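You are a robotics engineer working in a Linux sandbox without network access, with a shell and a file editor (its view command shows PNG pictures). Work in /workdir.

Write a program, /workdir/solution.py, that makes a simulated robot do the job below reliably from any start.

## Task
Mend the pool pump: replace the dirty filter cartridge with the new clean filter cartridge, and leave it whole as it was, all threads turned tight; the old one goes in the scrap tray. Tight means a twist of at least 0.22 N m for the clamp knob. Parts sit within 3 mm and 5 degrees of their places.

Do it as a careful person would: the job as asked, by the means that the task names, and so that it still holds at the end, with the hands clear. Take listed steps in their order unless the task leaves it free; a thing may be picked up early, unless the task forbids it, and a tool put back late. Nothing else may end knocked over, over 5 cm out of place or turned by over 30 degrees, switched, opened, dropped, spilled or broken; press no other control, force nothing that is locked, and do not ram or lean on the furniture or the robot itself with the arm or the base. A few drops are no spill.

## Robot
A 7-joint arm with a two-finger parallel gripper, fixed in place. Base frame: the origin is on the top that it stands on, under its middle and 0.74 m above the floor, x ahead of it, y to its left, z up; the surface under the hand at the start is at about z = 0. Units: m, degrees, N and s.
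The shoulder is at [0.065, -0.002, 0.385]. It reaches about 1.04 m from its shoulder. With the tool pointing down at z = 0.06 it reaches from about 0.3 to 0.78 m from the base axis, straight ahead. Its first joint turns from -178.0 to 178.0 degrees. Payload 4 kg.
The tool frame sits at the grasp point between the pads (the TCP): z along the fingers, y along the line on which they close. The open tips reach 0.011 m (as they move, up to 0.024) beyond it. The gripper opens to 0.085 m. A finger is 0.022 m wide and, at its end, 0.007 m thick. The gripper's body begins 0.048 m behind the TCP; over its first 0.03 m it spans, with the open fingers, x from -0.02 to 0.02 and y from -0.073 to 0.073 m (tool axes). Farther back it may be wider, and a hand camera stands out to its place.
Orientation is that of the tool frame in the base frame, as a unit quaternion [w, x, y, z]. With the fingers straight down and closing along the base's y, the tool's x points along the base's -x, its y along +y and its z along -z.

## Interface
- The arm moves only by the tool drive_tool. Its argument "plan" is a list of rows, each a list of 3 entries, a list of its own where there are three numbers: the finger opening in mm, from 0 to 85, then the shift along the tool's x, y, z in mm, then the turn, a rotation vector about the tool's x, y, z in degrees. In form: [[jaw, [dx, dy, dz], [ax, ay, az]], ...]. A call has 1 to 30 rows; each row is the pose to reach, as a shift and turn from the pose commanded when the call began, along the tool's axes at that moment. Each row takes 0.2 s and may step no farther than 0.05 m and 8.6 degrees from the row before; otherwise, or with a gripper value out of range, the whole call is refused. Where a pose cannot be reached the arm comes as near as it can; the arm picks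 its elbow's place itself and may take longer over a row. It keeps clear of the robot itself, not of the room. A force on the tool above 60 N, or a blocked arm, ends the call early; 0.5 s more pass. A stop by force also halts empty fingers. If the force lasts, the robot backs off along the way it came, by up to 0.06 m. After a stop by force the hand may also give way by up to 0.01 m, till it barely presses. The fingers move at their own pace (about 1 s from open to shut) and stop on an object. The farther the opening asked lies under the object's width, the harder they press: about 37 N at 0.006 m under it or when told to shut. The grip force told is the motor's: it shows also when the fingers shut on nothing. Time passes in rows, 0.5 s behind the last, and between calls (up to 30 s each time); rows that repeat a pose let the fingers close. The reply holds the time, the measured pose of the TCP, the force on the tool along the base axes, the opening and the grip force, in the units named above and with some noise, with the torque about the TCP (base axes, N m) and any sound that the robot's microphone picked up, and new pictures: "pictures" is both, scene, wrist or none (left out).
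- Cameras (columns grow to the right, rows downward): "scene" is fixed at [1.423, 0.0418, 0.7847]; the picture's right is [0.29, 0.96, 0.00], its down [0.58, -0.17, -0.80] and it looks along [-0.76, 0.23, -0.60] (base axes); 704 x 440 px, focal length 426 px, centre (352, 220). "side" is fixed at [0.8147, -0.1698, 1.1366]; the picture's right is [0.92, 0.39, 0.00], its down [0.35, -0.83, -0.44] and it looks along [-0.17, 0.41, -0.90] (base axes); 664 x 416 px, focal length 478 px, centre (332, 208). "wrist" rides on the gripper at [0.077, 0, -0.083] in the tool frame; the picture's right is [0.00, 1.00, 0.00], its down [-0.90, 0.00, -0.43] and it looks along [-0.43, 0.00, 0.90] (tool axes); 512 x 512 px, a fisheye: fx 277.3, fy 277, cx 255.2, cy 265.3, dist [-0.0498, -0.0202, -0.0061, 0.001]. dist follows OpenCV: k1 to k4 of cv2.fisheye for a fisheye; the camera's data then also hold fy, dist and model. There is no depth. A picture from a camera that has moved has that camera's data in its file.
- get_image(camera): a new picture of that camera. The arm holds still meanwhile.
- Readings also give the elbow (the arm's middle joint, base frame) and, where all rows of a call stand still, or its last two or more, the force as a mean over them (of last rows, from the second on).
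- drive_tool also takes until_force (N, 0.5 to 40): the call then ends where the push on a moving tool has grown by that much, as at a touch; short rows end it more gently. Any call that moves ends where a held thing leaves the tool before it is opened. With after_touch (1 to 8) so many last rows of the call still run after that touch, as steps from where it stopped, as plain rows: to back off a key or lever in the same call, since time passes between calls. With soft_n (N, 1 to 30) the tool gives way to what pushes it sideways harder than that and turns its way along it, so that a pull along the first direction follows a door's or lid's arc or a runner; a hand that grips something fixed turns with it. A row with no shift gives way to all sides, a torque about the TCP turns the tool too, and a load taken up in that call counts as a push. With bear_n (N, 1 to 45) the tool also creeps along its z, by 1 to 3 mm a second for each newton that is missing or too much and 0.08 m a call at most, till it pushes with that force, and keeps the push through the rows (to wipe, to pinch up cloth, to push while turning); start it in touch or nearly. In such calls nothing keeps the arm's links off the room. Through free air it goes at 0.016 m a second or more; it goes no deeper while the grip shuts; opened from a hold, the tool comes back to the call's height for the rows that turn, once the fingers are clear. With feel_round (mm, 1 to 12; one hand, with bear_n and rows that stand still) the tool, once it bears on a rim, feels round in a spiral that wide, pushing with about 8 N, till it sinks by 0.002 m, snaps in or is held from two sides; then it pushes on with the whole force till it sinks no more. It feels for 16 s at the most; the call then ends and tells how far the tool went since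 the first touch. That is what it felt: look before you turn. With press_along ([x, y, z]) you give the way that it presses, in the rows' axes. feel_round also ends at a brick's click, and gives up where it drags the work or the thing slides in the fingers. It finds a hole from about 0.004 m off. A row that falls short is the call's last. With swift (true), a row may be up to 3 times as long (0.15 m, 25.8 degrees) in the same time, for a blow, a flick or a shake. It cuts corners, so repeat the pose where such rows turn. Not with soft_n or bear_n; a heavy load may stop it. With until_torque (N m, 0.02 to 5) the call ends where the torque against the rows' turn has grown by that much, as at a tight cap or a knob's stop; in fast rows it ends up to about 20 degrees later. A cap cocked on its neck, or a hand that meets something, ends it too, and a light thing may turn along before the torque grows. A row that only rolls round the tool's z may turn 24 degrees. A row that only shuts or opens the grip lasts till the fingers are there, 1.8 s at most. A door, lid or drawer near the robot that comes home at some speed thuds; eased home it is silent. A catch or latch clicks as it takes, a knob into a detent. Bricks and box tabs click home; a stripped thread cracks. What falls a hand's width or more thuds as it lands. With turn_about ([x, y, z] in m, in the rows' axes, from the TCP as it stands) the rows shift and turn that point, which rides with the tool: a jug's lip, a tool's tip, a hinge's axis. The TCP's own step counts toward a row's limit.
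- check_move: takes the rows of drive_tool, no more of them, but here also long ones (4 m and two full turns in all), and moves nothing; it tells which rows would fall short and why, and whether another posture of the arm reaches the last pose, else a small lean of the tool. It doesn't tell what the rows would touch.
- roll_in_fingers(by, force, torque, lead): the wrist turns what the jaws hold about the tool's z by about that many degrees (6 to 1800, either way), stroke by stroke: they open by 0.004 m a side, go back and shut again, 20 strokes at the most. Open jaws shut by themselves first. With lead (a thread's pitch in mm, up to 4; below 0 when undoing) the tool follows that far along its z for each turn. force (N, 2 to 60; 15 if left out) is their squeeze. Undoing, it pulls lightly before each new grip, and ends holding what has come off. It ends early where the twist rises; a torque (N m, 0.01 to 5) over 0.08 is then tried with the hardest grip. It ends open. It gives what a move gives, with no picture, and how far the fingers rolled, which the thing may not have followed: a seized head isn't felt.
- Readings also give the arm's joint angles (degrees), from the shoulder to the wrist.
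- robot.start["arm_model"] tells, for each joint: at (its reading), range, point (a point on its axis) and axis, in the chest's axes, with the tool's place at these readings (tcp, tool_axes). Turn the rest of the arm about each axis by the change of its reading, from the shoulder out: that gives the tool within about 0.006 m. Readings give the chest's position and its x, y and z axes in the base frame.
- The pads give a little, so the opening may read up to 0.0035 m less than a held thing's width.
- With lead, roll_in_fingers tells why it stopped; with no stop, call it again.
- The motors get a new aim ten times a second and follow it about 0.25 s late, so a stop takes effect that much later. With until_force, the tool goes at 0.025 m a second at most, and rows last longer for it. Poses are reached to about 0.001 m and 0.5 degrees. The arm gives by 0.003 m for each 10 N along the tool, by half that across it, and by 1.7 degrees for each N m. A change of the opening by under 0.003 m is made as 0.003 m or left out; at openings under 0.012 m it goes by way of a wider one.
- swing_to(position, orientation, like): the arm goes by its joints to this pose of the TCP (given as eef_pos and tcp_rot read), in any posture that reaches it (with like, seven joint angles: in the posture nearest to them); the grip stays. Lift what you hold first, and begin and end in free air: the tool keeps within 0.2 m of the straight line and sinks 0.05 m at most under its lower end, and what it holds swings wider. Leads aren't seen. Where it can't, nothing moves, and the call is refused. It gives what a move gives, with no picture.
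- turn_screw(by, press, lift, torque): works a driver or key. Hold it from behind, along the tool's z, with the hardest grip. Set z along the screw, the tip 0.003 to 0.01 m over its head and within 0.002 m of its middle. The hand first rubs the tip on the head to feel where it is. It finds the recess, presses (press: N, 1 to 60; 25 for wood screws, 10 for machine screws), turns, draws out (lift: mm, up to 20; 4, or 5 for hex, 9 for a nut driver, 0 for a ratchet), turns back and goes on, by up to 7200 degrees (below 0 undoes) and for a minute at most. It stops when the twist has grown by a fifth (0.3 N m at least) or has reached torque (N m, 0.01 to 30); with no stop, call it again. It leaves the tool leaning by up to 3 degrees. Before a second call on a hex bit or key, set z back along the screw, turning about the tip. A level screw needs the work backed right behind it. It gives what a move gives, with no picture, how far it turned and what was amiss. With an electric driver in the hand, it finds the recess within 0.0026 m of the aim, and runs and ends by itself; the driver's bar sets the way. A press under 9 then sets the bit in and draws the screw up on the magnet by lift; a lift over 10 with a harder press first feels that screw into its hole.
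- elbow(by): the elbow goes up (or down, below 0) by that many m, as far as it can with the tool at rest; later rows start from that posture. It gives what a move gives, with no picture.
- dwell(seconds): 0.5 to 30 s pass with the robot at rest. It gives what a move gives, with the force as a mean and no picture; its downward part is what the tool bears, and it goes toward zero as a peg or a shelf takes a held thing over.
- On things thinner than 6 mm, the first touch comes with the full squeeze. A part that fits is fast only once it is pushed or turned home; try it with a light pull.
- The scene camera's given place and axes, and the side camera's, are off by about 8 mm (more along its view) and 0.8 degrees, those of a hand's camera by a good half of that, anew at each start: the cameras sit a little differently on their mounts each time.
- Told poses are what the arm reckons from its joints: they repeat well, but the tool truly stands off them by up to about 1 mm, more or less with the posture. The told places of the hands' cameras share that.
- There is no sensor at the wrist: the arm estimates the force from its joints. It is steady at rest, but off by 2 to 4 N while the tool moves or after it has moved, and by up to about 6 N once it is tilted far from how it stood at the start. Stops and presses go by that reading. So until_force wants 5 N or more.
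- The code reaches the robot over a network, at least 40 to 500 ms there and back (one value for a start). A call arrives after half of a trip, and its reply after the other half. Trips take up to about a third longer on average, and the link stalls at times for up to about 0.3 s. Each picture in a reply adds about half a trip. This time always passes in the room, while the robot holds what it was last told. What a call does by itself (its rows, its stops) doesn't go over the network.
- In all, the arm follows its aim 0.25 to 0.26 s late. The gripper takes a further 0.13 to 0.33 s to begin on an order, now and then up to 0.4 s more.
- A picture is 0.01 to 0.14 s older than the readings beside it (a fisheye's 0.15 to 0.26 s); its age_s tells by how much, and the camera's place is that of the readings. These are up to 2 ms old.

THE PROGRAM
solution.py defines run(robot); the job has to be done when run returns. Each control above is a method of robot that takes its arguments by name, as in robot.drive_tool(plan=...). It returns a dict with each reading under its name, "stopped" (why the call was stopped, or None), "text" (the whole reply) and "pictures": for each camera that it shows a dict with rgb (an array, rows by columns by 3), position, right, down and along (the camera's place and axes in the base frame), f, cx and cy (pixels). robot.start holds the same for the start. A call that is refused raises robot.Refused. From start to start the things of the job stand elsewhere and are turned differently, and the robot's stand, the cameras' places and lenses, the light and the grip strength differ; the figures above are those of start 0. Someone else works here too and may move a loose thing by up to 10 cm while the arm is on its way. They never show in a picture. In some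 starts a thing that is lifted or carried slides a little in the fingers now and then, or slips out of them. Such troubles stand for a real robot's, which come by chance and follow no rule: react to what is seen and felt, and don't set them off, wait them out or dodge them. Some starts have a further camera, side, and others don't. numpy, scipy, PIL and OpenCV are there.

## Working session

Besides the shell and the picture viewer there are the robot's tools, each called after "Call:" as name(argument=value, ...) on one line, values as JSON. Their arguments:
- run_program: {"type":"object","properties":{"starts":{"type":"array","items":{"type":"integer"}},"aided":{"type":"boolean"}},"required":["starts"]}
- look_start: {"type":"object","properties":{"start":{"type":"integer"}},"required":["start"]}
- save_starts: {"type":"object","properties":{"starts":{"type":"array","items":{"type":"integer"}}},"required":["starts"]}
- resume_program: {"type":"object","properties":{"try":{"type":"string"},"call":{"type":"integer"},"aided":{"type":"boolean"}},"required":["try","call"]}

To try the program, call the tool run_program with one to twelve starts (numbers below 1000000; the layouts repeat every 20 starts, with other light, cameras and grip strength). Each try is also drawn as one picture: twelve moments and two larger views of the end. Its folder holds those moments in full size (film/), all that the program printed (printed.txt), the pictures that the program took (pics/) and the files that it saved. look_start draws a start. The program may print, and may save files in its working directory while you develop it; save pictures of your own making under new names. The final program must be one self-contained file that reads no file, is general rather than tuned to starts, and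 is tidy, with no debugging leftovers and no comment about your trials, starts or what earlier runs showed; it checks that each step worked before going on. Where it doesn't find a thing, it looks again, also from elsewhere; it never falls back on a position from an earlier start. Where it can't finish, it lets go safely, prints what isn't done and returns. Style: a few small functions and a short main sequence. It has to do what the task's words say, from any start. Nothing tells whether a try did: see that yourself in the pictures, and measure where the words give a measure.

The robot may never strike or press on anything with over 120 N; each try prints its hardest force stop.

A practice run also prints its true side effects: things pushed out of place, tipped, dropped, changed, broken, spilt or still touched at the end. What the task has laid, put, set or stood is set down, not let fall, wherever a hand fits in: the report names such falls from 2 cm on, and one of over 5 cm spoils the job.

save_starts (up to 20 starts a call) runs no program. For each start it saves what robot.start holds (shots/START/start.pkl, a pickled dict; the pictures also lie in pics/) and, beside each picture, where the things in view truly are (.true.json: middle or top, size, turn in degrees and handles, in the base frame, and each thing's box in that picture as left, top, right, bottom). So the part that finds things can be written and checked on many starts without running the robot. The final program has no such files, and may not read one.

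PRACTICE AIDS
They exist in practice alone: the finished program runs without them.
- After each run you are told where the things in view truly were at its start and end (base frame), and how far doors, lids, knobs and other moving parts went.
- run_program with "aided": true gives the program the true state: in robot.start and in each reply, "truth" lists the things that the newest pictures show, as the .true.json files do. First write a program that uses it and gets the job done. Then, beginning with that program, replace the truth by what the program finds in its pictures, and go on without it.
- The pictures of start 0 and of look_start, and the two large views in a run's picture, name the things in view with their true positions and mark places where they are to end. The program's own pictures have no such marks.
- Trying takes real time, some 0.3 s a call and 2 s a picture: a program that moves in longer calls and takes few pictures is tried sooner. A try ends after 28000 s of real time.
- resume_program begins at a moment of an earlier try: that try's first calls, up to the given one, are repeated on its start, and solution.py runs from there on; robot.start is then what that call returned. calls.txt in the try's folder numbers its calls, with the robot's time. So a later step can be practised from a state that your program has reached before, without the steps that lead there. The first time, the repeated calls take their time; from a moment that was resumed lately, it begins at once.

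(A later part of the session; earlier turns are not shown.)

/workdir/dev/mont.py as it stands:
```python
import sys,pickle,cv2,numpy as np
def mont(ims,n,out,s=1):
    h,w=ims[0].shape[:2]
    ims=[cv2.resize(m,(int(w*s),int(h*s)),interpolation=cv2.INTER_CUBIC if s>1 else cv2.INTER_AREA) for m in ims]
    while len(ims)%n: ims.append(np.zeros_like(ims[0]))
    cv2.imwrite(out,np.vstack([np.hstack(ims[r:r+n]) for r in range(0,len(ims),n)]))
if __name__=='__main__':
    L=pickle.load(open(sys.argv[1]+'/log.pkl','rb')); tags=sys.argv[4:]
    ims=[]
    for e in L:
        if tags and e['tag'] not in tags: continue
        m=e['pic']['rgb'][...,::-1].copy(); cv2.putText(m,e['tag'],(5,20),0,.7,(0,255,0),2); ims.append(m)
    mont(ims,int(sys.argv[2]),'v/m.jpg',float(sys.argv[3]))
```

View /workdir/v/m.jpg

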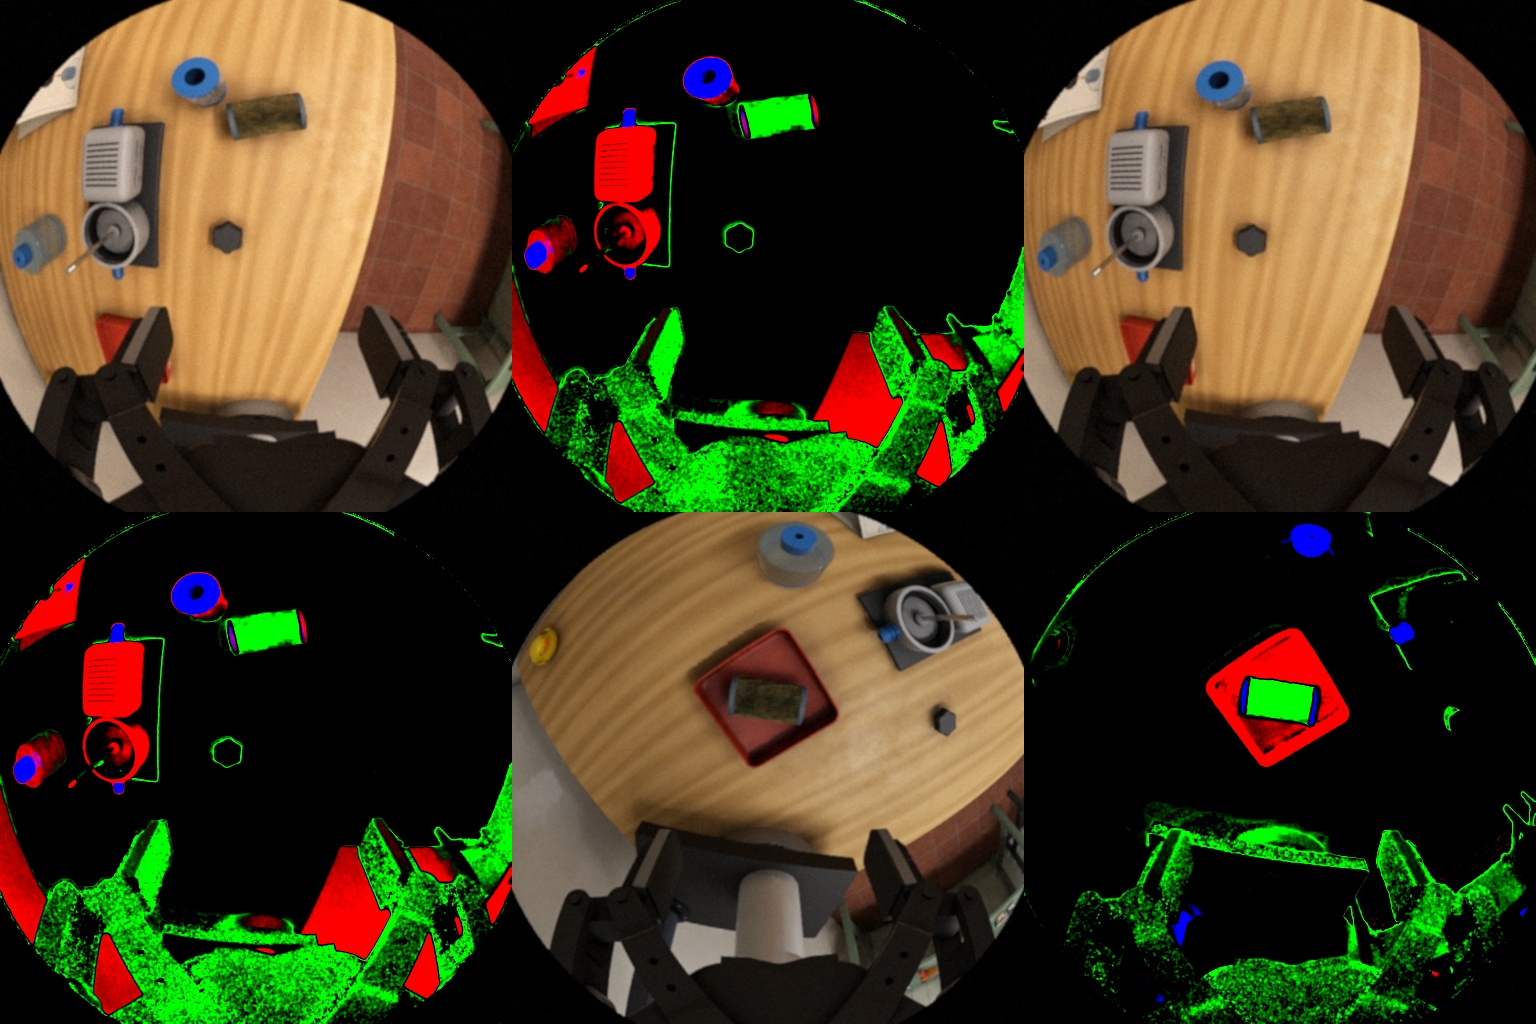

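```bash
cd /workdir && wc -l dev/s3.py && sed -n 1,400p dev/s3.py
```

```text
805 dev/s3.py
"""Replaces the filter cartridge of the pool pump.

Lengths are in metres, angles in degrees and places in the base frame, with the table at z = 0.
The place of a part is the middle of its foot.
"""
from contextlib import suppress
from dataclasses import dataclass, replace

import cv2
import numpy as np
from scipy.optimize import least_squares
from scipy.spatial.transform import Rotation

UP = np.array([0., 0., 1.])
SHOULDER = np.array([.06, 0.])
CAMERA_REACH = .077             # how far the hand camera stands out from the tool's axis
TRAVEL = .312                   # tool height at which a held part clears the pump's rod
SURVEY = .40                    # tool height for a wide view
WOOD = np.array([175, 125, 69])  # the table's colour, which serves as white balance
STROKE = 280.                   # the wrist's roll in one stroke at the knob
THREAD = 6 * 360.               # the knob's way on its thread
TIGHT = .5                      # N m to be read at the knob: the 0.22 asked, and room for the reading's noise
TRIES = 8


class Setback(Exception):
    """A step has not worked and may be tried again."""


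# ---------------------------------------------------------------- what the things look like

FAR, NEAR, ALL = 1, -1, 0


@dataclass(frozen=True)
class Shape:
    name: str
    bands: tuple            # rings that find it: tone, z, inner radius, outer radius, weight
    rims: tuple = ()        # circles that measure it: z, radius, the half that is seen as an edge
    outward: tuple = ()     # the change of colour across its rims, where that is known
    lobes: float = 0.       # depth of six lobes on the rims
    grip: float = 0.        # height of the grasp point over its foot
    width: float = 0.       # width between the pads
    seat: float = 0.        # height of its foot on the pump
    lead_in: float = 0.     # how far over the seat it may first touch the pump
    height: float = 0.
    girth: float = 0.       # its greatest radius
    side: tuple = ()        # boxes that find it lying: tone, from and to along it from its middle, half width


KNOB = Shape("clamp knob", (("dark", .02, 0, .02, 1), ("dark", .02, .025, .031, -1)),
             ((.0219, .0222, FAR),), outward=(.6, .6, .6), lobes=.0016,
             grip=.024, width=.045, seat=.16, lead_in=.011)
DOME = Shape("filter dome", (("blue", .115, .006, .019, .8), ("blue", .09, .006, .019, .4), ("blue", .103, .026, .034, -1)),
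             ((.1157, .0188, ALL), (.1157, .0045, ALL), (.092, .0192, NEAR)),
             grip=.114, width=.037, seat=.045, lead_in=.041,
             height=.115, girth=.045, side=(("blue", .0335, .0565, .018), ("cool", -.0455, .0325, .04)))
CLEAN = Shape("clean cartridge", (("blue", .095, .015, .025, 1), ("blue", .095, .031, .038, -1), ("blue", .095, 0, .009, -.3)),
              ((.0956, .0268, FAR), (.0936, .027, NEAR), (.0956, .0118, ALL)),
              grip=.096, width=.053, seat=.03, lead_in=.014, height=.095, girth=.027,
              side=(("pale", -.043, .043, .027), ("blue", -.051, -.043, .025), ("blue", .043, .051, .025)))
DIRTY = replace(CLEAN, name="dirty cartridge", grip=.098,
                bands=(("slate", .095, .015, .025, 1), ("slate", .095, .031, .038, -1)),
                side=(("murky", -.043, .043, .027), ("cool", -.051, -.043, .025), ("cool", .043, .051, .025)))
PUMP = replace(KNOB, name="pump", bands=(("dark", .016, 0, .016, .5), ("dark", .016, .032, .06, -.5),
                                         ("cool", -.04, 0, .042, .7), ("cool", -.04, .06, .09, -.7),
                                         ("wood", -.04, 0, .04, -.5)))
BOWL = Shape("pump's bowl", (("pale", .059, .045, .051, 1), ("pale", .059, .036, .043, -1)),
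             ((.058, .0452, ALL), (.0596, .0516, FAR)))
ROD = Shape("pump's rod", (("blue", .16, .008, .017, 1), ("blue", .16, .024, .032, -1), ("blue", .168, 0, .003, -.3)),
            ((.17, .004, FAR),), outward=(-.7, 0, .7))
TRAY = Shape("scrap tray", (("red", .02, 0, .07, 1), ("wood", .02, 0, .07, -1), ("red", .02, .11, .13, -1)))
TRAY_FLOOR = .004
ON_THREAD = .1675               # height of the knob's foot where its thread begins


# ---------------------------------------------------------------- geometry

def at(xy, z):
    return np.array([xy[0], xy[1], z])


def apart(a, b):
    return np.linalg.norm(np.asarray(a)[..., :2] - np.asarray(b)[..., :2], axis=-1)


def radius(p):
    return apart(p, SHOULDER)


def heading(p):
    return np.degrees(np.arctan2(p[..., 1] - SHOULDER[1], p[..., 0] - SHOULDER[0]))


def wrapped(angle):
    return (angle + 180) % 360 - 180


def towards(angle):
    return np.stack([np.cos(np.radians(angle)), np.sin(np.radians(angle)), 0. * angle], -1)


def polar(r, angle, z):
    return at(SHOULDER, z) + r * towards(angle)


def tool_axes(azimuth, tilt):
    """Fingers down, the camera towards the azimuth, the tips tilted that way."""
    return Rotation.from_euler("ZYX", [azimuth, -tilt, 180], degrees=True).as_matrix()


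def tilt_for(p):
    """The least tilt with which the hand reaches a place."""
    return np.degrees(np.arcsin((radius(p) - np.clip(radius(p), .265, .68)) / .31))


def grid(middle, span, step):
    k = np.arange(-int(span / step), int(span / step) + 1) * step
    return middle + np.stack(np.meshgrid(k, k, [0.], indexing="ij"), -1)[:, :, 0]


def ramp(x, zero, one):
    return np.clip((x - zero) / (one - zero), 0, 1)


# ---------------------------------------------------------------- seeing

def tones(rgb):
    """The balanced picture, and for each tone how much every pixel has of it."""
    def ratios(picture):
        r, g, b = np.moveaxis(picture, 2, 0)
        blue, red = (b - r) / (b + r + 10), (r - g) / (r + g + 10)
        return blue, red, ramp(blue, -.17, -.25) * ramp(red, .29, .24)

    rgb = cv2.GaussianBlur(rgb.astype("f4"), (0, 0), .7)
    table = ratios(rgb)[2] > .9
    if table.mean() > .05:
        rgb = rgb * WOOD / np.median(rgb[table], axis=0)
    rgb = rgb.astype("f4")
    blue, red, wood = ratios(rgb)
    light = rgb.mean(2) / WOOD.mean()
    grey = ramp(blue, -.22, -.14) * ramp(blue, .04, 0)
    cool = ramp(blue, -.02, .02) * ramp(light, .15, .25)
    return {"rgb": rgb / WOOD.mean(), "wood": wood, "red": ramp(red, .32, .4), "blue": cool * ramp(blue, .14, .26),
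            "cool": cool, "slate": cool * ramp(blue, .19, .12), "murky": wood * ramp(red, .2, .15) * ramp(light, .65, .5),
            "dark": grey * ramp(light, .9, .7) * (light > .05), "pale": grey * ramp(light, .55, .75)}


def camera_axes(picture):
    return np.array([picture[axis] for axis in ("right", "down", "along")], float)


class View:
    """A picture and its camera, corrected by the error of its mount (a shift and a turn)."""

    def __init__(self, picture, mount=np.zeros(6)):
        self.picture = picture
        self.tones = tones(picture["rgb"])
        self.remount(mount)

    def remount(self, mount):
        told = camera_axes(self.picture)
        self.eye = self.picture["position"] + mount[:3] @ told
        self.axes = Rotation.from_rotvec(mount[3:]).as_matrix() @ told
        return self

    def rays(self, points):
        return (points - self.eye) @ self.axes.T

    def onto(self, rays, z):
        way = rays @ self.axes
        return self.eye + way * ((z - self.eye[2]) / way[:, 2:])

    def pixels(self, points):
        c, q = self.picture, self.rays(points)
        off = np.hypot(q[..., 0], q[..., 1]) + 1e-9
        t = np.minimum(np.arctan2(off, q[..., 2]), 1.4)
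        k = (t * np.polyval([*c["dist"][::-1], 1], t * t) if "dist" in c else np.tan(t)) / off
        return c["cx"] + c["f"] * k * q[..., 0], c["cy"] + c.get("fy", c["f"]) * k * q[..., 1]

    def sample(self, tone, points):
        u, v = self.pixels(points)
        return cv2.remap(self.tones[tone].astype("f4"), u.astype("f4"), v.astype("f4"), cv2.INTER_LINEAR)

    def ring_mean(self, tone, places, inner, outer):
        r = apart(grid(0, outer, places[1, 0, 0] - places[0, 0, 0]), (0, 0))
        ring = ((r >= inner) & (r <= outer)).astype("f4")
        return cv2.filter2D(self.sample(tone, places), -1, ring / ring.sum(), borderType=cv2.BORDER_REPLICATE)

    def likeness(self, shape, places):
        return sum(weight * self.ring_mean(tone, places + z * UP, inner, outer)
                   for tone, z, inner, outer, weight in shape.bands)


def rim_radius(shape, r, angle, phase):
    return r + shape.lobes * np.cos(np.radians(6 * (angle - phase)))


def edges(view, shape, pose, reach):
    """For each rim, the rays to the edges near it; and the number of edges sought. A pose is x, y, z, phase."""
    found, sought = [], 0
    for z, r, half in shape.rims:
        angle = np.linspace(0, 360, max(24, int(r * 3500)), endpoint=False)
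        out = towards(angle)
        rim = pose[:3] + z * UP + out * rim_radius(shape, r, angle, pose[3])[:, None]
        seen = half * np.sum(out * (rim - view.eye), axis=1) >= 0
        if seen.any():
            lines = rim[seen, None] + np.maximum(np.arange(-reach, reach, .0002), -r)[:, None] * out[seen, None]
            colour = view.sample("rgb", lines)
            change = colour[:, 6:] - colour[:, :-6]
            change = change @ shape.outward if shape.outward else np.linalg.norm(change, axis=2)
            row, best = np.arange(seen.sum()), cv2.GaussianBlur(change, (7, 1), 0).argmax(1)
            clear = (change[row, best] > .04) & (best > 0) & (best < change.shape[1] - 1)
            found.append((view.rays(lines[row, best + 3][clear]), z, r))
            sought += len(row)
    return found, sought


def misfit(view, shape, found, pose):
    """How many millimetres each edge lies outside its rim."""
    gaps = []
    for rays, z, r in found:
        x, y, _ = (view.onto(rays, pose[2] + z) - pose[:3]).T
        gaps.append(np.hypot(x, y) - rim_radius(shape, r, np.degrees(np.arctan2(y, x)), pose[3]))
    return np.concatenate(gaps) * 1000


def solve(errors, start, scale=.3):
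    return least_squares(errors, start, loss="cauchy", f_scale=scale, x_scale="jac", max_nfev=40).x


def refine(view, shape, pose, free):
    """The pose moved, in its free entries, onto the edges; and the share of the rims that agree with it."""
    moves = np.eye(4)[list(free)]
    for reach in (.005, .003, .002):
        found, sought = edges(view, shape, pose, reach)
        if sum(len(rays) for rays, _, _ in found) < 10:
            return pose, 0.
        pose = pose + solve(lambda x: misfit(view, shape, found, pose + x @ moves), np.zeros(len(moves)), reach * 150) @ moves
    return pose, np.sum(np.abs(misfit(view, shape, found, pose)) < .7) / sought


def fit(view, shape, starts, free):
    phases, free = ((0, 20, 40), (*free, 3)) if shape.lobes else ((0,), free)
    return max((refine(view, shape, np.append(start, phase), free) for start in starts for phase in phases),
               key=lambda result: result[1])


def candidates(view, shape, near, span, step=.002):
    """The likeliest places over the table of a thing that stands as high as `near`, the best first."""
    places = grid(near, span + .04, step)
    score = view.likeness(shape, places)
    score[(apart(places, near) > span) | (radius(places) < .16) | (radius(places) > .86)] = 0
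    if span > .2:
        score[view.ring_mean("wood", places * (1, 1, 0), .08, .14) < .4] = 0
    for _ in range(3):
        best = np.unravel_index(score.argmax(), score.shape)
        if score[best] > .35:
            yield places[best]
        score[apart(places, places[best]) < .04] = 0


def measure(view, shape, near, enough=.68):
    """The place of a thing that stands within a few millimetres of `near`, from its rims; or None."""
    around = grid(near, .004, .004).reshape(-1, 3)
    for starts, free, least in (([near], (0, 1), .68), (around, (0, 1, 2), enough)):
        pose, share = fit(view, shape, starts, free)
        if share > least and -.02 < pose[2] - near[2] < .05:
            return pose[:3]
    return None


def locate(view, shape, near, span):
    """The measured place of a thing that stands about as high as `near`, or None."""
    for candidate in candidates(view, shape, near, span):
        place = measure(view, shape, candidate) if shape.rims else candidate
        if place is not None:
            return place
    return None


def box_contrast(tone, step, way, start, end, half_width):
    """How much more of a tone there is in a box along the way than in a frame round it."""
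    offsets = grid(0, .07, step)
    along, across = offsets @ towards(way), np.abs(offsets @ towards(way + 90))
    outside = np.max([start - along, along - end, across - half_width], axis=0)
    box, frame = ramp(outside, step / 2, -step / 2), ramp(outside, .008, .006) * ramp(outside, -step / 2, step / 2)
    return cv2.filter2D(tone, -1, box / box.sum() - frame / frame.sum())


def locate_lying(view, part, near, span, enough):
    """The middle of a part that lies on its side and the way that its top end points, or None."""
    step, ways = (.003, np.arange(0, 360, 10)) if span > .2 else (.001, np.arange(0, 360, 2))
    places = grid(at(near, part.girth), span + .07, step)
    maps = [view.sample(tone, places) for tone, *_ in part.side]
    score = np.array([np.prod([np.maximum(box_contrast(tone, step, way, *box[1:]), .02)
                               for tone, box in zip(maps, part.side)], axis=0) for way in ways]) ** (1 / len(maps))
    score[:, (apart(places, near) > span) | (radius(places) < .2) | (radius(places) > .8)] = 0
    way, *best = np.unravel_index(score.argmax(), score.shape)
    return (places[tuple(best)], ways[way]) if score.max() > enough else None


def mount_error(views, near):
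    """The error of the hand camera's mount that makes all views agree on the knob, and the knob's place."""
    poses = [fit(view, KNOB, [near, *candidates(view, PUMP, near, .03)], (0, 1, 2))[0] for view in views]
    x = np.concatenate([np.zeros(6), near[:2], poses[0][3:]])
    for reach, scale in ((.004, 2), (.003, .5), (.002, .3)):
        found = [edges(view, KNOB, pose, reach)[0] for view, pose in zip(views, poses)]

        def errors(x):
            pose = np.insert(x[6:], 2, KNOB.seat)
            return np.concatenate([misfit(view.remount(x[:6]), KNOB, rims, pose) for view, rims in zip(views, found)]
                                  + [x[:6] / .02])

        x = solve(errors, x, scale)
        poses = [np.insert(x[6:], 2, KNOB.seat)] * len(views)
    if min(refine(view.remount(x[:6]), KNOB, poses[0], (3,))[1] for view in views) < .7:
        raise Setback("the views of the knob do not agree")
    return x[:6], poses[0][:3]


# ---------------------------------------------------------------- moving

class Hand:
    """The tool, moved round the shoulder. Its turn is the azimuth of its camera less its heading."""

    def __init__(self, robot):
        self.robot, self.opening, self.tilt = robot, .085, 0.
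        self.held, self.hold = None, None       # the part carried, and its place in the tool's axes
        self.mount = np.zeros(6)
        self.read(robot.start)
        self.reset_aim()
        camera = robot.get_image(camera="wrist")["pictures"]["wrist"]
        self.stand_off = camera_axes(camera) @ (camera["position"] - self.place)

    def read(self, reply):
        self.place, self.width = np.array(reply["eef_pos"], float), reply["grip_width"]
        self.axes = Rotation.from_quat(np.roll(reply["tcp_rot"], -1)).as_matrix()
        self.twist, self.wrist = reply["moment"][2], reply["joint angles"][6]
        return reply["stopped"]

    def reset_aim(self):
        self.aim, self.aim_axes = self.place, self.axes
        turn = np.degrees(np.arctan2(self.axes[1, 0], self.axes[0, 0])) - heading(self.place)
        self.turn = self.wrist + wrapped(turn - self.wrist)

    def drive(self, poses, **limits):
        """Runs through the poses; True if one of the limits ended that early."""
        for first in range(0, len(poses), 30):
            rows = poses[first:first + 30]
            plan = [[self.opening * 1000, ((place - self.aim) @ self.aim_axes * 1000).tolist(),
                     Rotation.from_matrix(self.aim_axes.T @ axes).as_rotvec(degrees=True).tolist()]
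                    for place, axes in rows]
            stopped = self.read(self.robot.drive_tool(plan=plan, **limits)) or ""
            askew = np.degrees(Rotation.from_matrix(self.axes.T @ rows[-1][1]).magnitude())
            short = max(np.linalg.norm(self.place - rows[-1][0]), askew * .001)
            if stopped or short > .004 or "bear_n" in limits:
                self.reset_aim()
            else:
                self.aim, self.aim_axes = rows[-1]
            if self.held and ("left the tool" in stopped or self.width < self.held.width - .007):
                lost, self.held = self.held, None
                raise Setback(f"the {lost.name} slipped out of the fingers")
            if (stopped or short > .015) and not limits:
                raise Setback("the arm did not get where it was sent")
            if stopped:
                return True
        return False

    def go(self, goal, turn=None, tilt=None, step=.035, **limits):
        here = np.array([radius(self.aim), heading(self.aim), self.aim[2], self.turn, self.tilt])
        self.turn, self.tilt = self.turn if turn is None else turn, self.tilt if tilt is None else tilt
        there = np.array([radius(goal), heading(goal), goal[2], self.turn, self.tilt])
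        out, around, up, rolled, tilted = np.abs(there - here)
        length = np.linalg.norm([out, np.radians(around) * max(here[0], there[0]), up])
        rows = int(max(length / step, np.hypot(around + rolled, tilted) / 7.5)) + 1
        return self.drive([(polar(r, angle, z), tool_axes(angle + turn, tilt))
                           for r, angle, z, turn, tilt in np.linspace(here, there, rows + 1)[1:]], **limits)

    def to_height(self, z, step=.025, **limits):
        heights = np.linspace(self.aim[2], z, int(abs(z - self.aim[2]) / step) + 2)[1:]
        return self.drive([(at(self.aim, height), self.aim_axes) for height in heights], **limits)

    def rise(self):
        if self.aim[2] < TRAVEL - .005:
            self.to_height(TRAVEL)

    def travel(self, goal, turn=0., tilt=None):
        """To a place above the things, by way of the travel height."""
        self.rise()
        self.go(goal, turn, tilt)
        self.aim = self.aim + .4 * (self.place - self.aim)      # stops leave the aim a little off

    def unwind(self, angle):
        """Takes the hand up at this heading, and the arm into its usual posture: elbow up, wrist in mid range."""
        goal, quaternion = polar(.45, angle, SURVEY), Rotation.from_matrix(tool_axes(angle, 0)).as_quat()
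        with suppress(Setback, self.robot.Refused):
            self.travel(goal, tilt=0.)
        self.read(self.robot.swing_to(position=goal.tolist(), orientation=np.roll(quaternion, 1).tolist(),
                                      like=[float(angle), 15, 0, 90, 0, 75, 0]))
```

```bash
cd /workdir && sed -n 400,900p dev/s3.py
```

```text
                                      like=[float(angle), 15, 0, 90, 0, 75, 0]))
        self.reset_aim()

    def roll(self, turn, **limits):
        angles = np.linspace(0, self.turn - turn, int(abs(self.turn - turn) / 23.5) + 2)[1:]
        self.turn = turn
        return self.drive([(self.aim, self.aim_axes @ Rotation.from_euler("z", angle, degrees=True).as_matrix())
                           for angle in angles], **limits)

    def open(self, opening=.085):
        self.held = None
        if opening != self.opening:
            self.opening = opening
            self.drive([(self.aim, self.aim_axes)])

    def close(self, part):
        self.open(part.width - .015)
        if abs(self.width - part.width) > .005:
            raise Setback(f"the fingers did not close on the {part.name}")

    def reach_down(self, grasp, part):
        if self.go(grasp, step=.005, until_force=6):
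            raise Setback(f"the fingers met something on the way to the {part.name}")

    def touch_down(self, goal, margin=.025):
        """Lowers the tool to the goal, the last stretch slowly, till the held part touches."""
        self.go(goal + margin * UP, step=.02)
        if not self.go(goal - .006 * UP, step=.004, until_force=6):
            raise Setback(f"the {self.held.name} found nothing to rest on")

    def feel_down(self):
        """Bears on the held part and feels round till it drops into its seat."""
        self.drive([(self.aim, self.aim_axes)] * 3, bear_n=8, feel_round=4, press_along=(-UP @ self.aim_axes).tolist())

    def look(self):
        self.read(self.robot.dwell(seconds=.5))     # a picture is older than its readings
        camera = self.robot.get_image(camera="wrist")["pictures"]["wrist"]
        return View({**camera, "position": self.place + self.stand_off @ camera_axes(camera)}, self.mount)

    def take_hold(self, part, place):
        """Measures where a part that was just gripped at `place` sits between the fingers."""
        pose, share = fit(self.look(), part, [place], (0, 1))
        self.held, self.hold = part, ((pose[:3] if share > .5 else place) - self.place) @ self.axes

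    def held_place(self):
        """Where the held part is, measured anew, as it may have slid down between the fingers."""
        view = self.look()
        place = self.place + self.axes @ self.hold
        pose, share = fit(view, self.held, [place - slide * UP for slide in np.arange(0, .021, .004)], (2,))
        return pose[:3] if share > .3 else place


# ---------------------------------------------------------------- handling

class Bench:
    """The hand, and where the things were last seen."""

    def __init__(self, robot):
        self.robot, self.hand = robot, Hand(robot)
        self.pump, self.places, self.view = None, {}, None
        self.middle = heading(self.hand.place)
        self.idle_twists = []       # what the arm reads as twist at the knob with open fingers

    def look_down_on(self, place, z=TRAVEL):
        r = radius(place)
        stand = polar(max(r - CAMERA_REACH - .005, min(r, .26)), heading(place), z)
        self.hand.travel(stand, tilt=None if self.hand.held else tilt_for(stand))
        self.view = self.hand.look()
        return self.view

    def wide_views(self):
        yield View(self.robot.get_image(camera="scene")["pictures"]["scene"])
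        for r, angle in ((.5, 0), (.7, 0), (.5, -30), (.5, 30), (.35, 0)):
            yield self.look_down_on(polar(r, self.middle + angle, 0), SURVEY)

    def guesses(self, shape):
        if shape in self.places:
            yield self.places[shape]
        if shape is not PUMP and shape is not TRAY:
            yield at(self.pump, shape.seat)
        region = (at(SHOULDER, KNOB.seat), .86) if shape is PUMP else (self.pump, .48)
        for view in self.wide_views():
            yield from candidates(view, shape, *region, .004)

    def find(self, shape):
        """The thing's place, measured from above; where it is not as last seen, it is sought from elsewhere."""
        for guess in self.guesses(shape):
            place = locate(self.look_down_on(guess), shape, guess, .13)
            if place is not None and abs(place[2] - guess[2]) > .01:        # a look from farther off tells its true size
                again = locate(self.look_down_on(place, SURVEY), shape, place, .02)
                place = place if again is not None and abs(again[2] - place[2]) < .008 else None
            if place is not None:
                self.places[shape] = place
                if shape in (BOWL, ROD) or shape.seat and abs(place[2] - shape.seat) < .005:
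                    self.pump = at(place, 0)
                return place
        return self.find_fallen(shape)

    def find_fallen(self, part):
        """Seeks a part that lies on its side and stands it up. The dirty cartridge may stay lying in the tray."""
        for view in self.wide_views() if part.side else ():
            lay = locate_lying(view, part, self.pump, .48, .17)
            for _ in range(2):
                lay = lay and locate_lying(self.look_down_on(lay[0]), part, lay[0], .04, .35)
            if lay and part is DIRTY and apart(lay[0], self.places[TRAY]) < .05:
                return at(lay[0], TRAY_FLOOR)
            if lay:
                self.stand_up(part, *lay)
                raise Setback(f"the {part.name} had fallen over")
        raise Setback(f"the {part.name} is nowhere to be seen")

    def on_pump(self, place):
        return apart(place, self.pump) < .02 and place[2] > .02

    def seated(self, part, place):
        return self.on_pump(place) and abs(place[2] - part.seat) < .005

    def bare_spot(self):
        """A roomy place on the table near the pump, from the last view."""
        places = grid(self.pump, .4, .005)
        bare = self.view.ring_mean("wood", places, 0, .008) > .7
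        room = cv2.distanceTransform(bare.astype("u1"), cv2.DIST_L2, 5) * .005
        score = np.minimum(room, .11) - .2 * apart(places, self.pump) - (np.abs(radius(places) - .47) > .14)
        best = np.unravel_index(score.argmax(), score.shape)
        if room[best] < .06:
            raise Setback("there is no room on the table")
        return places[best]

    def bare_strip(self):
        """A place and a turn at which the hand has the room and the reach to tilt far both ways."""
        view, places, turns = self.look_down_on(self.pump, SURVEY), grid(self.pump, .4, .01), (-70, -50, 50, 70, 90)

        def share(tone, way, length):
            return np.mean([view.sample(tone, places + along * way + across * np.cross(way, UP))
                            for along in np.linspace(-length, length, 15) for across in np.linspace(-.075, .075, 7)], axis=0)

        def merit(way):
            wrists = np.max([radius(places + side * .22 * way) for side in (-1, 1)], axis=0)
            return (wrists < .68) * share("wood", way, .17) - .3 * share("pale", way, .3)

        fits = (radius(places) > .35) & (view.ring_mean("wood", places, 0, .06) > .96)
        aside = ramp(np.abs(heading(places) - self.middle), 25, 60)       # far aside, the elbow may meet a wall
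        score = fits * np.array([merit(towards(heading(places) + turn)) for turn in turns]) - .15 * aside
        turn, *best = np.unravel_index(score.argmax(), score.shape)
        if score.max() < .75:
            raise Setback("there is no room on the table")
        return places[tuple(best)], turns[turn]

    def clear_turn(self, grasp, turns=(0, 45, -45, 90, -90, 135, -135)):
        """The least of the turns that keeps the fingers and the camera over bare table at this grasp point."""
        corners = np.array([[(0, -.07, 0), (0, .07, 0)] + [(x, y, -.07) for x in (.08, .12) for y in (-.03, .03)]])

        def merit(turn):
            return self.view.sample("wood", grasp + corners @ tool_axes(heading(grasp) + turn, 0).T).mean() - abs(turn) / 1000

        return max(turns, key=merit)

    def pick(self, part, place, tilt):
        hand, grasp = self.hand, place + part.grip * UP
        hand.open()
        hand.travel(at(place, TRAVEL), 0 if tilt or self.on_pump(place) else self.clear_turn(grasp), tilt)
        hand.go(at(place, grasp[2] + .06), step=.025)
        for gap in (.06, 0):
            place = measure(hand.look(), part, place, enough=.5)
            if place is None or apart(place, hand.place) > (.006 if gap else .003):
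                raise Setback(f"the {part.name} has moved")
            if gap:
                hand.reach_down(place + part.grip * UP, part)
        hand.close(part)
        hand.take_hold(part, place)
        hand.go(hand.aim + .03 * UP, step=.008)

    def lower(self, goal, turn=0., lead_in=0.):
        """Brings the held part down on the goal till it touches; how far it then still is above it."""
        hand = self.hand
        hand.travel(at(goal, TRAVEL), turn)
        hand.touch_down(goal - hand.axes @ hand.hold, lead_in + .025)
        return hand.held_place()[2] - goal[2]

    def let_go(self, place):
        self.places[self.hand.held] = place
        self.hand.open(self.hand.held.width + .025)
        self.hand.rise()

    def set_down(self, goal):
        hand = self.hand
        if self.lower(goal, 0 if hand.tilt or goal[2] else self.clear_turn(goal + hand.held.grip * UP)) > .006:
            raise Setback(f"the {hand.held.name} met something on the way down")
        self.let_go(goal)

    def pick_lying(self, part, middle, way):
        """Grips a lying part, the camera over its foot; how far from its top end. A cartridge's ends are alike."""
        hand, from_top = self.hand, .008 if part is DOME else part.height / 2
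        grasp = middle + (part.height / 2 - from_top) * towards(way) + .004 * UP
        turn = self.clear_turn(grasp, [wrapped(way + end - heading(grasp)) for end in ((180,) if part is DOME else (0, 180))])
        hand.open(part.width + .02)
        hand.travel(at(grasp, TRAVEL), np.clip(turn, -170, 170), 0.)
        hand.reach_down(grasp, part)
        hand.close(part)
        hand.held, hand.hold = part, np.array([0, 0, grasp[2]])
        return from_top

    def stand_up(self, part, middle, way):
        """Lays the part on a bare strip, grips its top end at a slant and stands it up with a quarter turn."""
        hand, (spot, turn) = self.hand, self.bare_strip()
        self.places[part], azimuth = spot, heading(spot) + turn
        laid = spot + self.pick_lying(part, middle, way) * towards(azimuth)
        hand.travel(at(laid, TRAVEL), azimuth - heading(laid))
        hand.to_height(part.girth + .04)
        hand.to_height(part.girth, .004, until_force=6)
        hand.open(part.width + .016)
        hand.go(at(spot, part.girth + .001), turn, 45.)
        hand.close(part)
        hand.held = part
        hand.to_height(part.height + .045)
        hand.go(hand.aim, tilt=-45.)
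        hand.touch_down(at(spot, part.height), .04)
        self.let_go(spot)

    def insert(self, z, play):
        """Brings the held part down over the rod till its foot is within `play` of the height z."""
        hand = self.hand
        gap = self.lower(at(self.pump, z), lead_in=hand.held.lead_in)
        for _ in range(2):
            if gap > play:
                hand.feel_down()
                gap = hand.held_place()[2] - z
        if gap > play:
            raise Setback(f"the {hand.held.name} does not go home")

    def grip_knob(self, z, turn):
        """Grips the knob on the pump, its foot at z, with the hand so turned."""
        hand = self.hand
        hand.open(KNOB.width + .016)
        hand.roll(turn)
        if hand.go(at(self.pump, z + KNOB.grip), tilt=0., step=.005, until_force=12):
            raise Setback("the fingers met something on the way to the knob")
        self.idle_twists.append(hand.twist)
        hand.close(KNOB)

    def put_aside(self):
        """Sets the held part down where it stood on the table, or else on a bare spot."""
        spot = self.places[self.hand.held]
        if spot[2] > .02:
            self.look_down_on(self.pump, SURVEY)
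            spot = self.bare_spot()
        self.set_down(spot)

    def free_hand(self):
        """Sets down what the hand holds, at worst on what is right below, and takes the hand clear of everything."""
        hand = self.hand
        for set_down in (self.put_aside, self.put_aside, lambda: hand.to_height(.02, .004, until_force=6)):
            try:
                if hand.held:
                    set_down()
                hand.open()
                return hand.unwind(self.middle)
            except (Setback, self.robot.Refused) as setback:
                print(f"While freeing the hand: {setback}.")


# ---------------------------------------------------------------- the job
# A step returns True once it sees that its work is done; till then it does that work and is called again.

def find_pump(bench):
    hand, knob = bench.hand, bench.find(PUMP)
    views = [bench.view]
    for turn, z, back in ((0, SURVEY, 1), (-110, .225, 1), (0, .225, 1), (110, .225, 1), (0, .225, 0)):
        hand.go(at(knob, z) - back * CAMERA_REACH * towards(heading(knob) + turn), turn, 0.)
        views.append(hand.look())
    hand.mount, knob = mount_error(views, at(knob, KNOB.seat))
    bench.pump, bench.middle = at(knob, 0), heading(knob)
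    return True


def remove_knob(bench):
    hand, place = bench.hand, bench.find(KNOB)
    if not bench.on_pump(place):
        return True
    spot = bench.bare_spot()
    hand.go(at(place, .225))
    for turned in np.arange(STROKE, 1.6 * THREAD, STROKE):
        bench.grip_knob(np.interp(turned - STROKE, (0, THREAD), (KNOB.seat, ON_THREAD)), -STROKE / 2)
        hand.roll(STROKE / 2)
        if turned > THREAD and knob_comes_off(hand):
            hand.take_hold(KNOB, hand.place - KNOB.grip * UP)
            return bench.set_down(spot)
    raise Setback("the knob does not come off")


def knob_comes_off(hand):
    """Pulls lightly at the gripped knob; where it does not follow, the hand goes back."""
    gripped = hand.aim
    hand.go(gripped + .012 * UP, step=.002, until_force=5)
    if hand.place[2] > gripped[2] + .006:
        return True
    hand.go(gripped)
    return False


def remove_dome(bench):
    place = bench.find(DOME)
    if not bench.on_pump(place):
        return True
    spot = bench.bare_spot()
    bench.pick(DOME, place, 0.)
    bench.set_down(spot)


def scrap_dirty_cartridge(bench):
    tray = bench.find(TRAY)
    place = bench.find(DIRTY)
    if apart(place, tray) < .05 and place[2] < .02:
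        return True
    bench.pick(DIRTY, place, tilt_for(tray) if bench.on_pump(place) else tilt_for(place))
    bench.set_down(at(tray, TRAY_FLOOR))


def fit_part(bench, part):
    place = bench.find(part)
    if bench.seated(part, place):
        return True
    bench.find(BOWL)
    bench.pick(part, place, tilt_for(place))
    bench.insert(part.seat, .004)
    bench.let_go(at(bench.pump, part.seat))


def start_knob(bench):
    hand, place = bench.hand, bench.find(KNOB)
    if bench.on_pump(place):
        return True
    bench.find(ROD)
    bench.pick(KNOB, place, tilt_for(place))
    bench.insert(ON_THREAD, .0018)
    hand.held, bench.places[KNOB] = None, at(bench.pump, ON_THREAD)
    hand.go(hand.aim - .001 * UP)
    hand.roll(-STROKE / 2)
    hand.open()


def tighten_knob(bench):
    hand, place = bench.hand, bench.find(KNOB)
    if not bench.on_pump(place):
        return start_knob(bench)
    bench.pump = at(place, 0)
    hand.go(at(place, .225))
    for _ in range(14):
        bench.grip_knob(KNOB.seat + .001, STROKE / 2)
        if hand.roll(-STROKE / 2, until_torque=.35) and knob_withstands(bench):
            return knob_is_down(bench)
    raise Setback("the knob does not get tight")


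def knob_withstands(bench):
    """Turns the knob on by small steps; True once it has withstood the twist over the last three of them."""
    hand, twists = bench.hand, [0., 0.]
    bench.grip_knob(KNOB.seat + .001, 30)
    for turn in range(26, -30, -4):
        hand.roll(turn)
        twists.append(hand.twist - np.mean(bench.idle_twists[-8:]))
        if min(twists[-1], np.mean(twists[-3:])) >= TIGHT:
            print(f"The knob withstands {np.mean(twists[-3:]):.2f} N m.")
            return True
    return False


def knob_is_down(bench):
    """Whether the knob sits on the dome: its height follows from a slanted view and one from above."""
    bench.hand.open(KNOB.width + .016)
    slanted = bench.hand.look()
    bench.places[KNOB] = at(bench.pump, KNOB.seat)
    pose, share = fit(slanted, KNOB, [bench.find(KNOB)], (2,))
    return share > .5 and abs(pose[2] - KNOB.seat) < .002


STEPS = (("find the pump", find_pump),
         ("unscrew the clamp knob", remove_knob),
         ("take the dome off", remove_dome),
         ("put the dirty cartridge in the scrap tray", scrap_dirty_cartridge),
         ("fit the clean cartridge", lambda bench: fit_part(bench, CLEAN)),
         ("put the dome back", lambda bench: fit_part(bench, DOME)),
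         ("set the knob on its thread", start_knob),
         ("turn the knob tight", tighten_knob))


def succeeds(step, bench):
    for _ in range(TRIES):
        try:
            if step(bench):
                return True
        except (Setback, bench.robot.Refused) as setback:
            print(f"Setback: {setback}.")
            bench.free_hand()
    return False


def run(robot):
    bench = Bench(robot)
    for number, (_, step) in enumerate(STEPS):
        if not succeeds(step, bench):
            print("Not done: " + "; ".join(words for words, _ in STEPS[number:]) + ".")
            break
    else:
        print("The clean cartridge is in, the knob is tight and the dirty cartridge is in the tray.")
    bench.free_hand()
```

```bash
cd /workdir && cat dev/tail.py dev/h5.py dev/vw.py dev/ly.py dev/ed.py; ls; ls runs | tail -30
```

```text
# ---- practice-only tracing
import builtins as _b, pickle as _pk, traceback as _tb, time as _time
_T=[]; _V=[]; _now=[0.]
def _f(x):
    if isinstance(x,Shape): return x.name
    if isinstance(x,View): return 'v%s'%getattr(x,'n','')
    if isinstance(x,np.ndarray): return np.array2string(x*1000 if x.size<=6 else x.ravel()[:1],precision=1,suppress_small=True,separator=' ')
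    if isinstance(x,(list,tuple)): return '('+','.join(map(_f,x))+')'
    if isinstance(x,float): return '%.4g'%x
    if isinstance(x,(Hand,Bench)): return ''
    return str(x)
def _log(*a): _T.append('%6.1f '%_now[0]+' '.join(map(str,a)))
def print(*a): _log('PRINT',*a); _b.print('%.0fs'%_now[0],*a)
def _wrap(o,n,extra=None):
    g=o[n] if isinstance(o,dict) else getattr(o,n)
    def w(*a,**k):
        r=g(*a,**k); _log(n,*map(_f,a),k or '','->',_f(r),extra(a) if extra else ''); return r
    if isinstance(o,dict): o[n]=w
    else: setattr(o,n,w)
for _n in ('locate','measure','mount_error'): _wrap(globals(),_n)
_fit=fit
def fit(v,s,st,fr):
    r=_fit(v,s,st,fr); _log('   fit',_f(v),s.name,fr,_f(r[0][:3]),'%.2f'%r[1]); return r
for _n in ('bare_spot','clear_turn','lower'): _wrap(Bench,_n)
_wrap(Hand,'roll',lambda a:'turn %.0f Mz %.2f'%(a[0].turn,a[0].twist))
_wrap(Hand,'open',lambda a:'w %.1f Mz %.2f'%(a[0].width*1e3,a[0].twist))
_wrap(Hand,'take_hold',lambda a:_f(a[0].hold)); _wrap(Hand,'feel_down',lambda a:_f(a[0].place))
_wrap(Hand,'held_place',lambda a:'slide '+_f(a[0].place+a[0].axes@a[0].hold)+' err '+_f(a[0].place-a[0].aim))
_read=Hand.read
def _r(s,o):
    _now[0]=o['time']
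    if o['stopped']: _log('STOP',o['stopped'][:70],o['eef_pos'],o['ft_force'])
    for l in o['text'].split('\n'):
        if any(w in l for w in('thud','click','crack','sound')): _log('SOUND',l)
    return _read(s,o)
Hand.read=_r
_vi=View.__init__
def _v(s,p,m=np.zeros(6)):
    _vi(s,p,m); s.n=len(_V); _V.append(dict(pic={**p,'rgb':cv2.imencode('.png',p['rgb'])[1]},mount=m,t=_now[0]))
View.__init__=_v
_suc=succeeds
def succeeds(step,bench): _log('==== STEP',step.__name__); return _suc(step,bench)
_run=run
def run(robot):
    try: _run(robot)
    except Exception: print(_tb.format_exc())
    _b.print('end %.0fs'%_now[0],'feels',sum('feel_down' in l for l in _T))
    open('trace.txt','w').write('\n'.join(_T)); _pk.dump(_V,open('views.pkl','wb'))

def _truth(b,name):
    for _ in range(2):
        T=[t for t in b.robot.get_image(camera='scene')['truth']+b.robot.get_image(camera='wrist')['truth'] if t['name']==name]
        if T: return {k:T[0].get(k) for k in('centre','tilt','yaw')}
def _drop(b,goal,rng,tilt=40):
    h=b.hand; part=h.held; turn=rng.choice([-1,1])*rng.uniform(70,120); tl=rng.choice([-1,1])*(50 if part is DOME else 45)
    if tl<0: tl=-tl; turn=wrapped(turn+180)
    h.travel(at(goal,TRAVEL),turn,0.); goal=goal-.07*towards(heading(goal)+turn); h.go(at(goal,.25),turn,tl+rng.uniform(0,12)); h.to_height(.06,.008,until_force=6); h.open(); h.robot.dwell(seconds=3); h.unwind(b.middle)
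_go=Hand.go
def _g(s,goal,turn=None,tilt=None,**k):
    try: return _go(s,goal,turn,tilt,**k)
    finally:
        if abs(s.tilt)>30 or tilt==0: _log('  go',_f(goal),'turn %.0f tilt %.0f'%(s.turn,s.tilt),'err',_f(s.place-goal),'ang %.1f'%np.degrees(Rotation.from_matrix(s.axes.T@s.aim_axes).magnitude()),s.J,'w %.1f'%(s.width*1e3))
Hand.go=_g
_r0=Hand.read
def _r1(s,o): s.J=o['joint angles']; return _r0(s,o)
Hand.read=_r1
for _n in('bare_strip','stand_up'): _wrap(Bench,_n)
_wrap(globals(),'locate_lying'); _wrap(Hand,'unwind',lambda a:a[0].J); _wrap(Hand,'to_height',lambda a:_f(a[0].place))

_low=Bench.lower; _todo=[]
def _lo(b,goal,*a,**k):
    h=b.hand; part=h.held
    if part in _todo and (part is not DOME or goal[2]>0):
        _todo.remove(part); rng=np.random.default_rng(int(b.robot.start['pictures']['wrist']['rgb'].sum())+len(_todo))
        if part is DIRTY and rng.random()<.4 and radius(goal)<.6:
            h.travel(at(goal,TRAVEL),90,0.); g=goal-.05*towards(heading(goal)+90); h.go(at(g,.25),90,55.); h.to_height(.06,.008,until_force=6); h.open(); b.robot.dwell(seconds=3)
        else:
            b.look_down_on(b.pump,SURVEY); _drop(b,b.bare_spot(),rng)
        raise Setback('TEST drop '+part.name+str(_truth(b,{DOME:'filter dome',CLEAN:'clean filter cartridge',DIRTY:'dirty filter cartridge'}[part])))
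    return _low(b,goal,*a,**k)
Bench.lower=_lo
_run0=_run
def _run(robot):
    _todo.extend([DIRTY,(CLEAN,DOME)[int(robot.start['pictures']['wrist']['rgb'].sum())%2]]); _run0(robot)
import pickle,cv2,numpy as np,importlib.util,sys
sys.path.insert(0,'/workdir/dev')
from mont import mont
def load(run):
    V=pickle.load(open(f'/workdir/runs/{run}/views.pkl','rb'))
    return V
def pic(v):
    p=dict(v['pic']); p['rgb']=cv2.imdecode(p['rgb'],1); return p
def view(S,v): return S.View(pic(v),v['mount'])
import sys,glob; sys.path.insert(0,'/workdir/dev')
from vw import *
def data(S):
    out=[]
    for r in sorted(glob.glob('/workdir/runs/014_*')):
        try: D,pump=pickle.load(open(r+'/lying.pkl','rb'))
        except Exception: continue
        V=load(r.split('/')[-1]); T={}
        for n,name,t in D:
            if t: T[name]=t
        out.append((r[-7:],V,D,pump,T))
    return out
class Ed:
    def __init__(s,f): s.f=f; s.s=open(f).read()
    def rep(s,a,b):
        assert s.s.count(a)==1,(s.s.count(a),a)
        s.s=s.s.replace(a,b)
    def between(s,a,b,new):
        assert s.s.count(a)==1,(s.s.count(a),a)
        i=s.s.index(a); j=s.s.index(b,i); s.s=s.s[:i]+new+s.s[j:]
    def save(s): open(s.f,'w').write(s.s)
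dev
pics
runs
shots
solution.py
start0
v
015_start6
016_start1
017_start0
017_start1
017_start13
017_start17
017_start22
017_start3
017_start6
017_start9
018_start13
019_start6
020_start1
021_start6
022_start0
022_start1
022_start13
022_start17
022_start22
022_start3
022_start6
022_start9
023_start11
023_start12
023_start2
023_start4
023_start5
023_start7
023_start8
023_start9
```

```bash
cd /workdir && cp dev/s3.py solution.py && cp dev/s3.py dev/s3_backup.py && cat dev/mont.py && for s in 5 7 9 12; do echo "== $s"; cat runs/023_start$s/printed.txt | head -30; done
```

```text
import sys,pickle,cv2,numpy as np
def mont(ims,n,out,s=1):
    h,w=ims[0].shape[:2]
    ims=[cv2.resize(m,(int(w*s),int(h*s)),interpolation=cv2.INTER_CUBIC if s>1 else cv2.INTER_AREA) for m in ims]
    while len(ims)%n: ims.append(np.zeros_like(ims[0]))
    cv2.imwrite(out,np.vstack([np.hstack(ims[r:r+n]) for r in range(0,len(ims),n)]))
if __name__=='__main__':
    L=pickle.load(open(sys.argv[1]+'/log.pkl','rb')); tags=sys.argv[4:]
    ims=[]
    for e in L:
        if tags and e['tag'] not in tags: continue
        m=e['pic']['rgb'][...,::-1].copy(); cv2.putText(m,e['tag'],(5,20),0,.7,(0,255,0),2); ims.append(m)
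    mont(ims,int(sys.argv[2]),'v/m.jpg',float(sys.argv[3]))
== 5
225s Setback: TEST drop dirty cartridge{'centre': [0.344, 0.066, 0.031], 'tilt': 90, 'yaw': 2.0}.
264s Setback: the scrap tray is nowhere to be seen.
294s Setback: the scrap tray is nowhere to be seen.
326s Setback: the scrap tray is nowhere to be seen.
354s Setback: the scrap tray is nowhere to be seen.
384s Setback: the scrap tray is nowhere to be seen.
415s Setback: the scrap tray is nowhere to be seen.
447s Setback: the scrap tray is nowhere to be seen.
450s Not done: put the dirty cartridge in the scrap tray; fit the clean cartridge; put the dome back; set the knob on its thread; turn the knob tight.
end 452s feels 0
== 7
256s Setback: TEST drop dirty cartridge{'centre': [0.682, 0.069, 0.027], 'tilt': 90, 'yaw': 19.0}.
331s Setback: the dirty cartridge is nowhere to be seen.
406s Setback: the dirty cartridge is nowhere to be seen.
478s Setback: the dirty cartridge is nowhere to be seen.
553s Setback: the dirty cartridge is nowhere to be seen.
626s Setback: the dirty cartridge is nowhere to be seen.
699s Setback: the dirty cartridge is nowhere to be seen.
766s Setback: the dirty cartridge is nowhere to be seen.
770s Not done: put the dirty cartridge in the scrap tray; fit the clean cartridge; put the dome back; set the knob on its thread; turn the knob tight.
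end 772s feels 0
== 9
253s Setback: TEST drop dirty cartridge{'centre': [-0.065, 0.608, 0.027], 'tilt': 90, 'yaw': -82.0}.
269s Setback: the arm did not get where it was sent.
291s Setback: the arm did not get where it was sent.
312s Setback: the arm did not get where it was sent.
333s Setback: the arm did not get where it was sent.
352s Setback: the arm did not get where it was sent.
373s Setback: the arm did not get where it was sent.
394s Setback: the arm did not get where it was sent.
400s Not done: put the dirty cartridge in the scrap tray; fit the clean cartridge; put the dome back; set the knob on its thread; turn the knob tight.
end 402s feels 0
== 12
245s Setback: TEST drop dirty cartridge{'centre': [0.328, 0.06, 0.031], 'tilt': 90, 'yaw': -176.0}.
289s Setback: the scrap tray is nowhere to be seen.
322s Setback: the scrap tray is nowhere to be seen.
355s Setback: the scrap tray is nowhere to be seen.
390s Setback: the scrap tray is nowhere to be seen.
428s Setback: the scrap tray is nowhere to be seen.
464s Setback: the scrap tray is nowhere to be seen.
498s Setback: the scrap tray is nowhere to be seen.
502s Not done: put the dirty cartridge in the scrap tray; fit the clean cartridge; put the dome back; set the knob on its thread; turn the knob tight.
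end 504s feels 0
```

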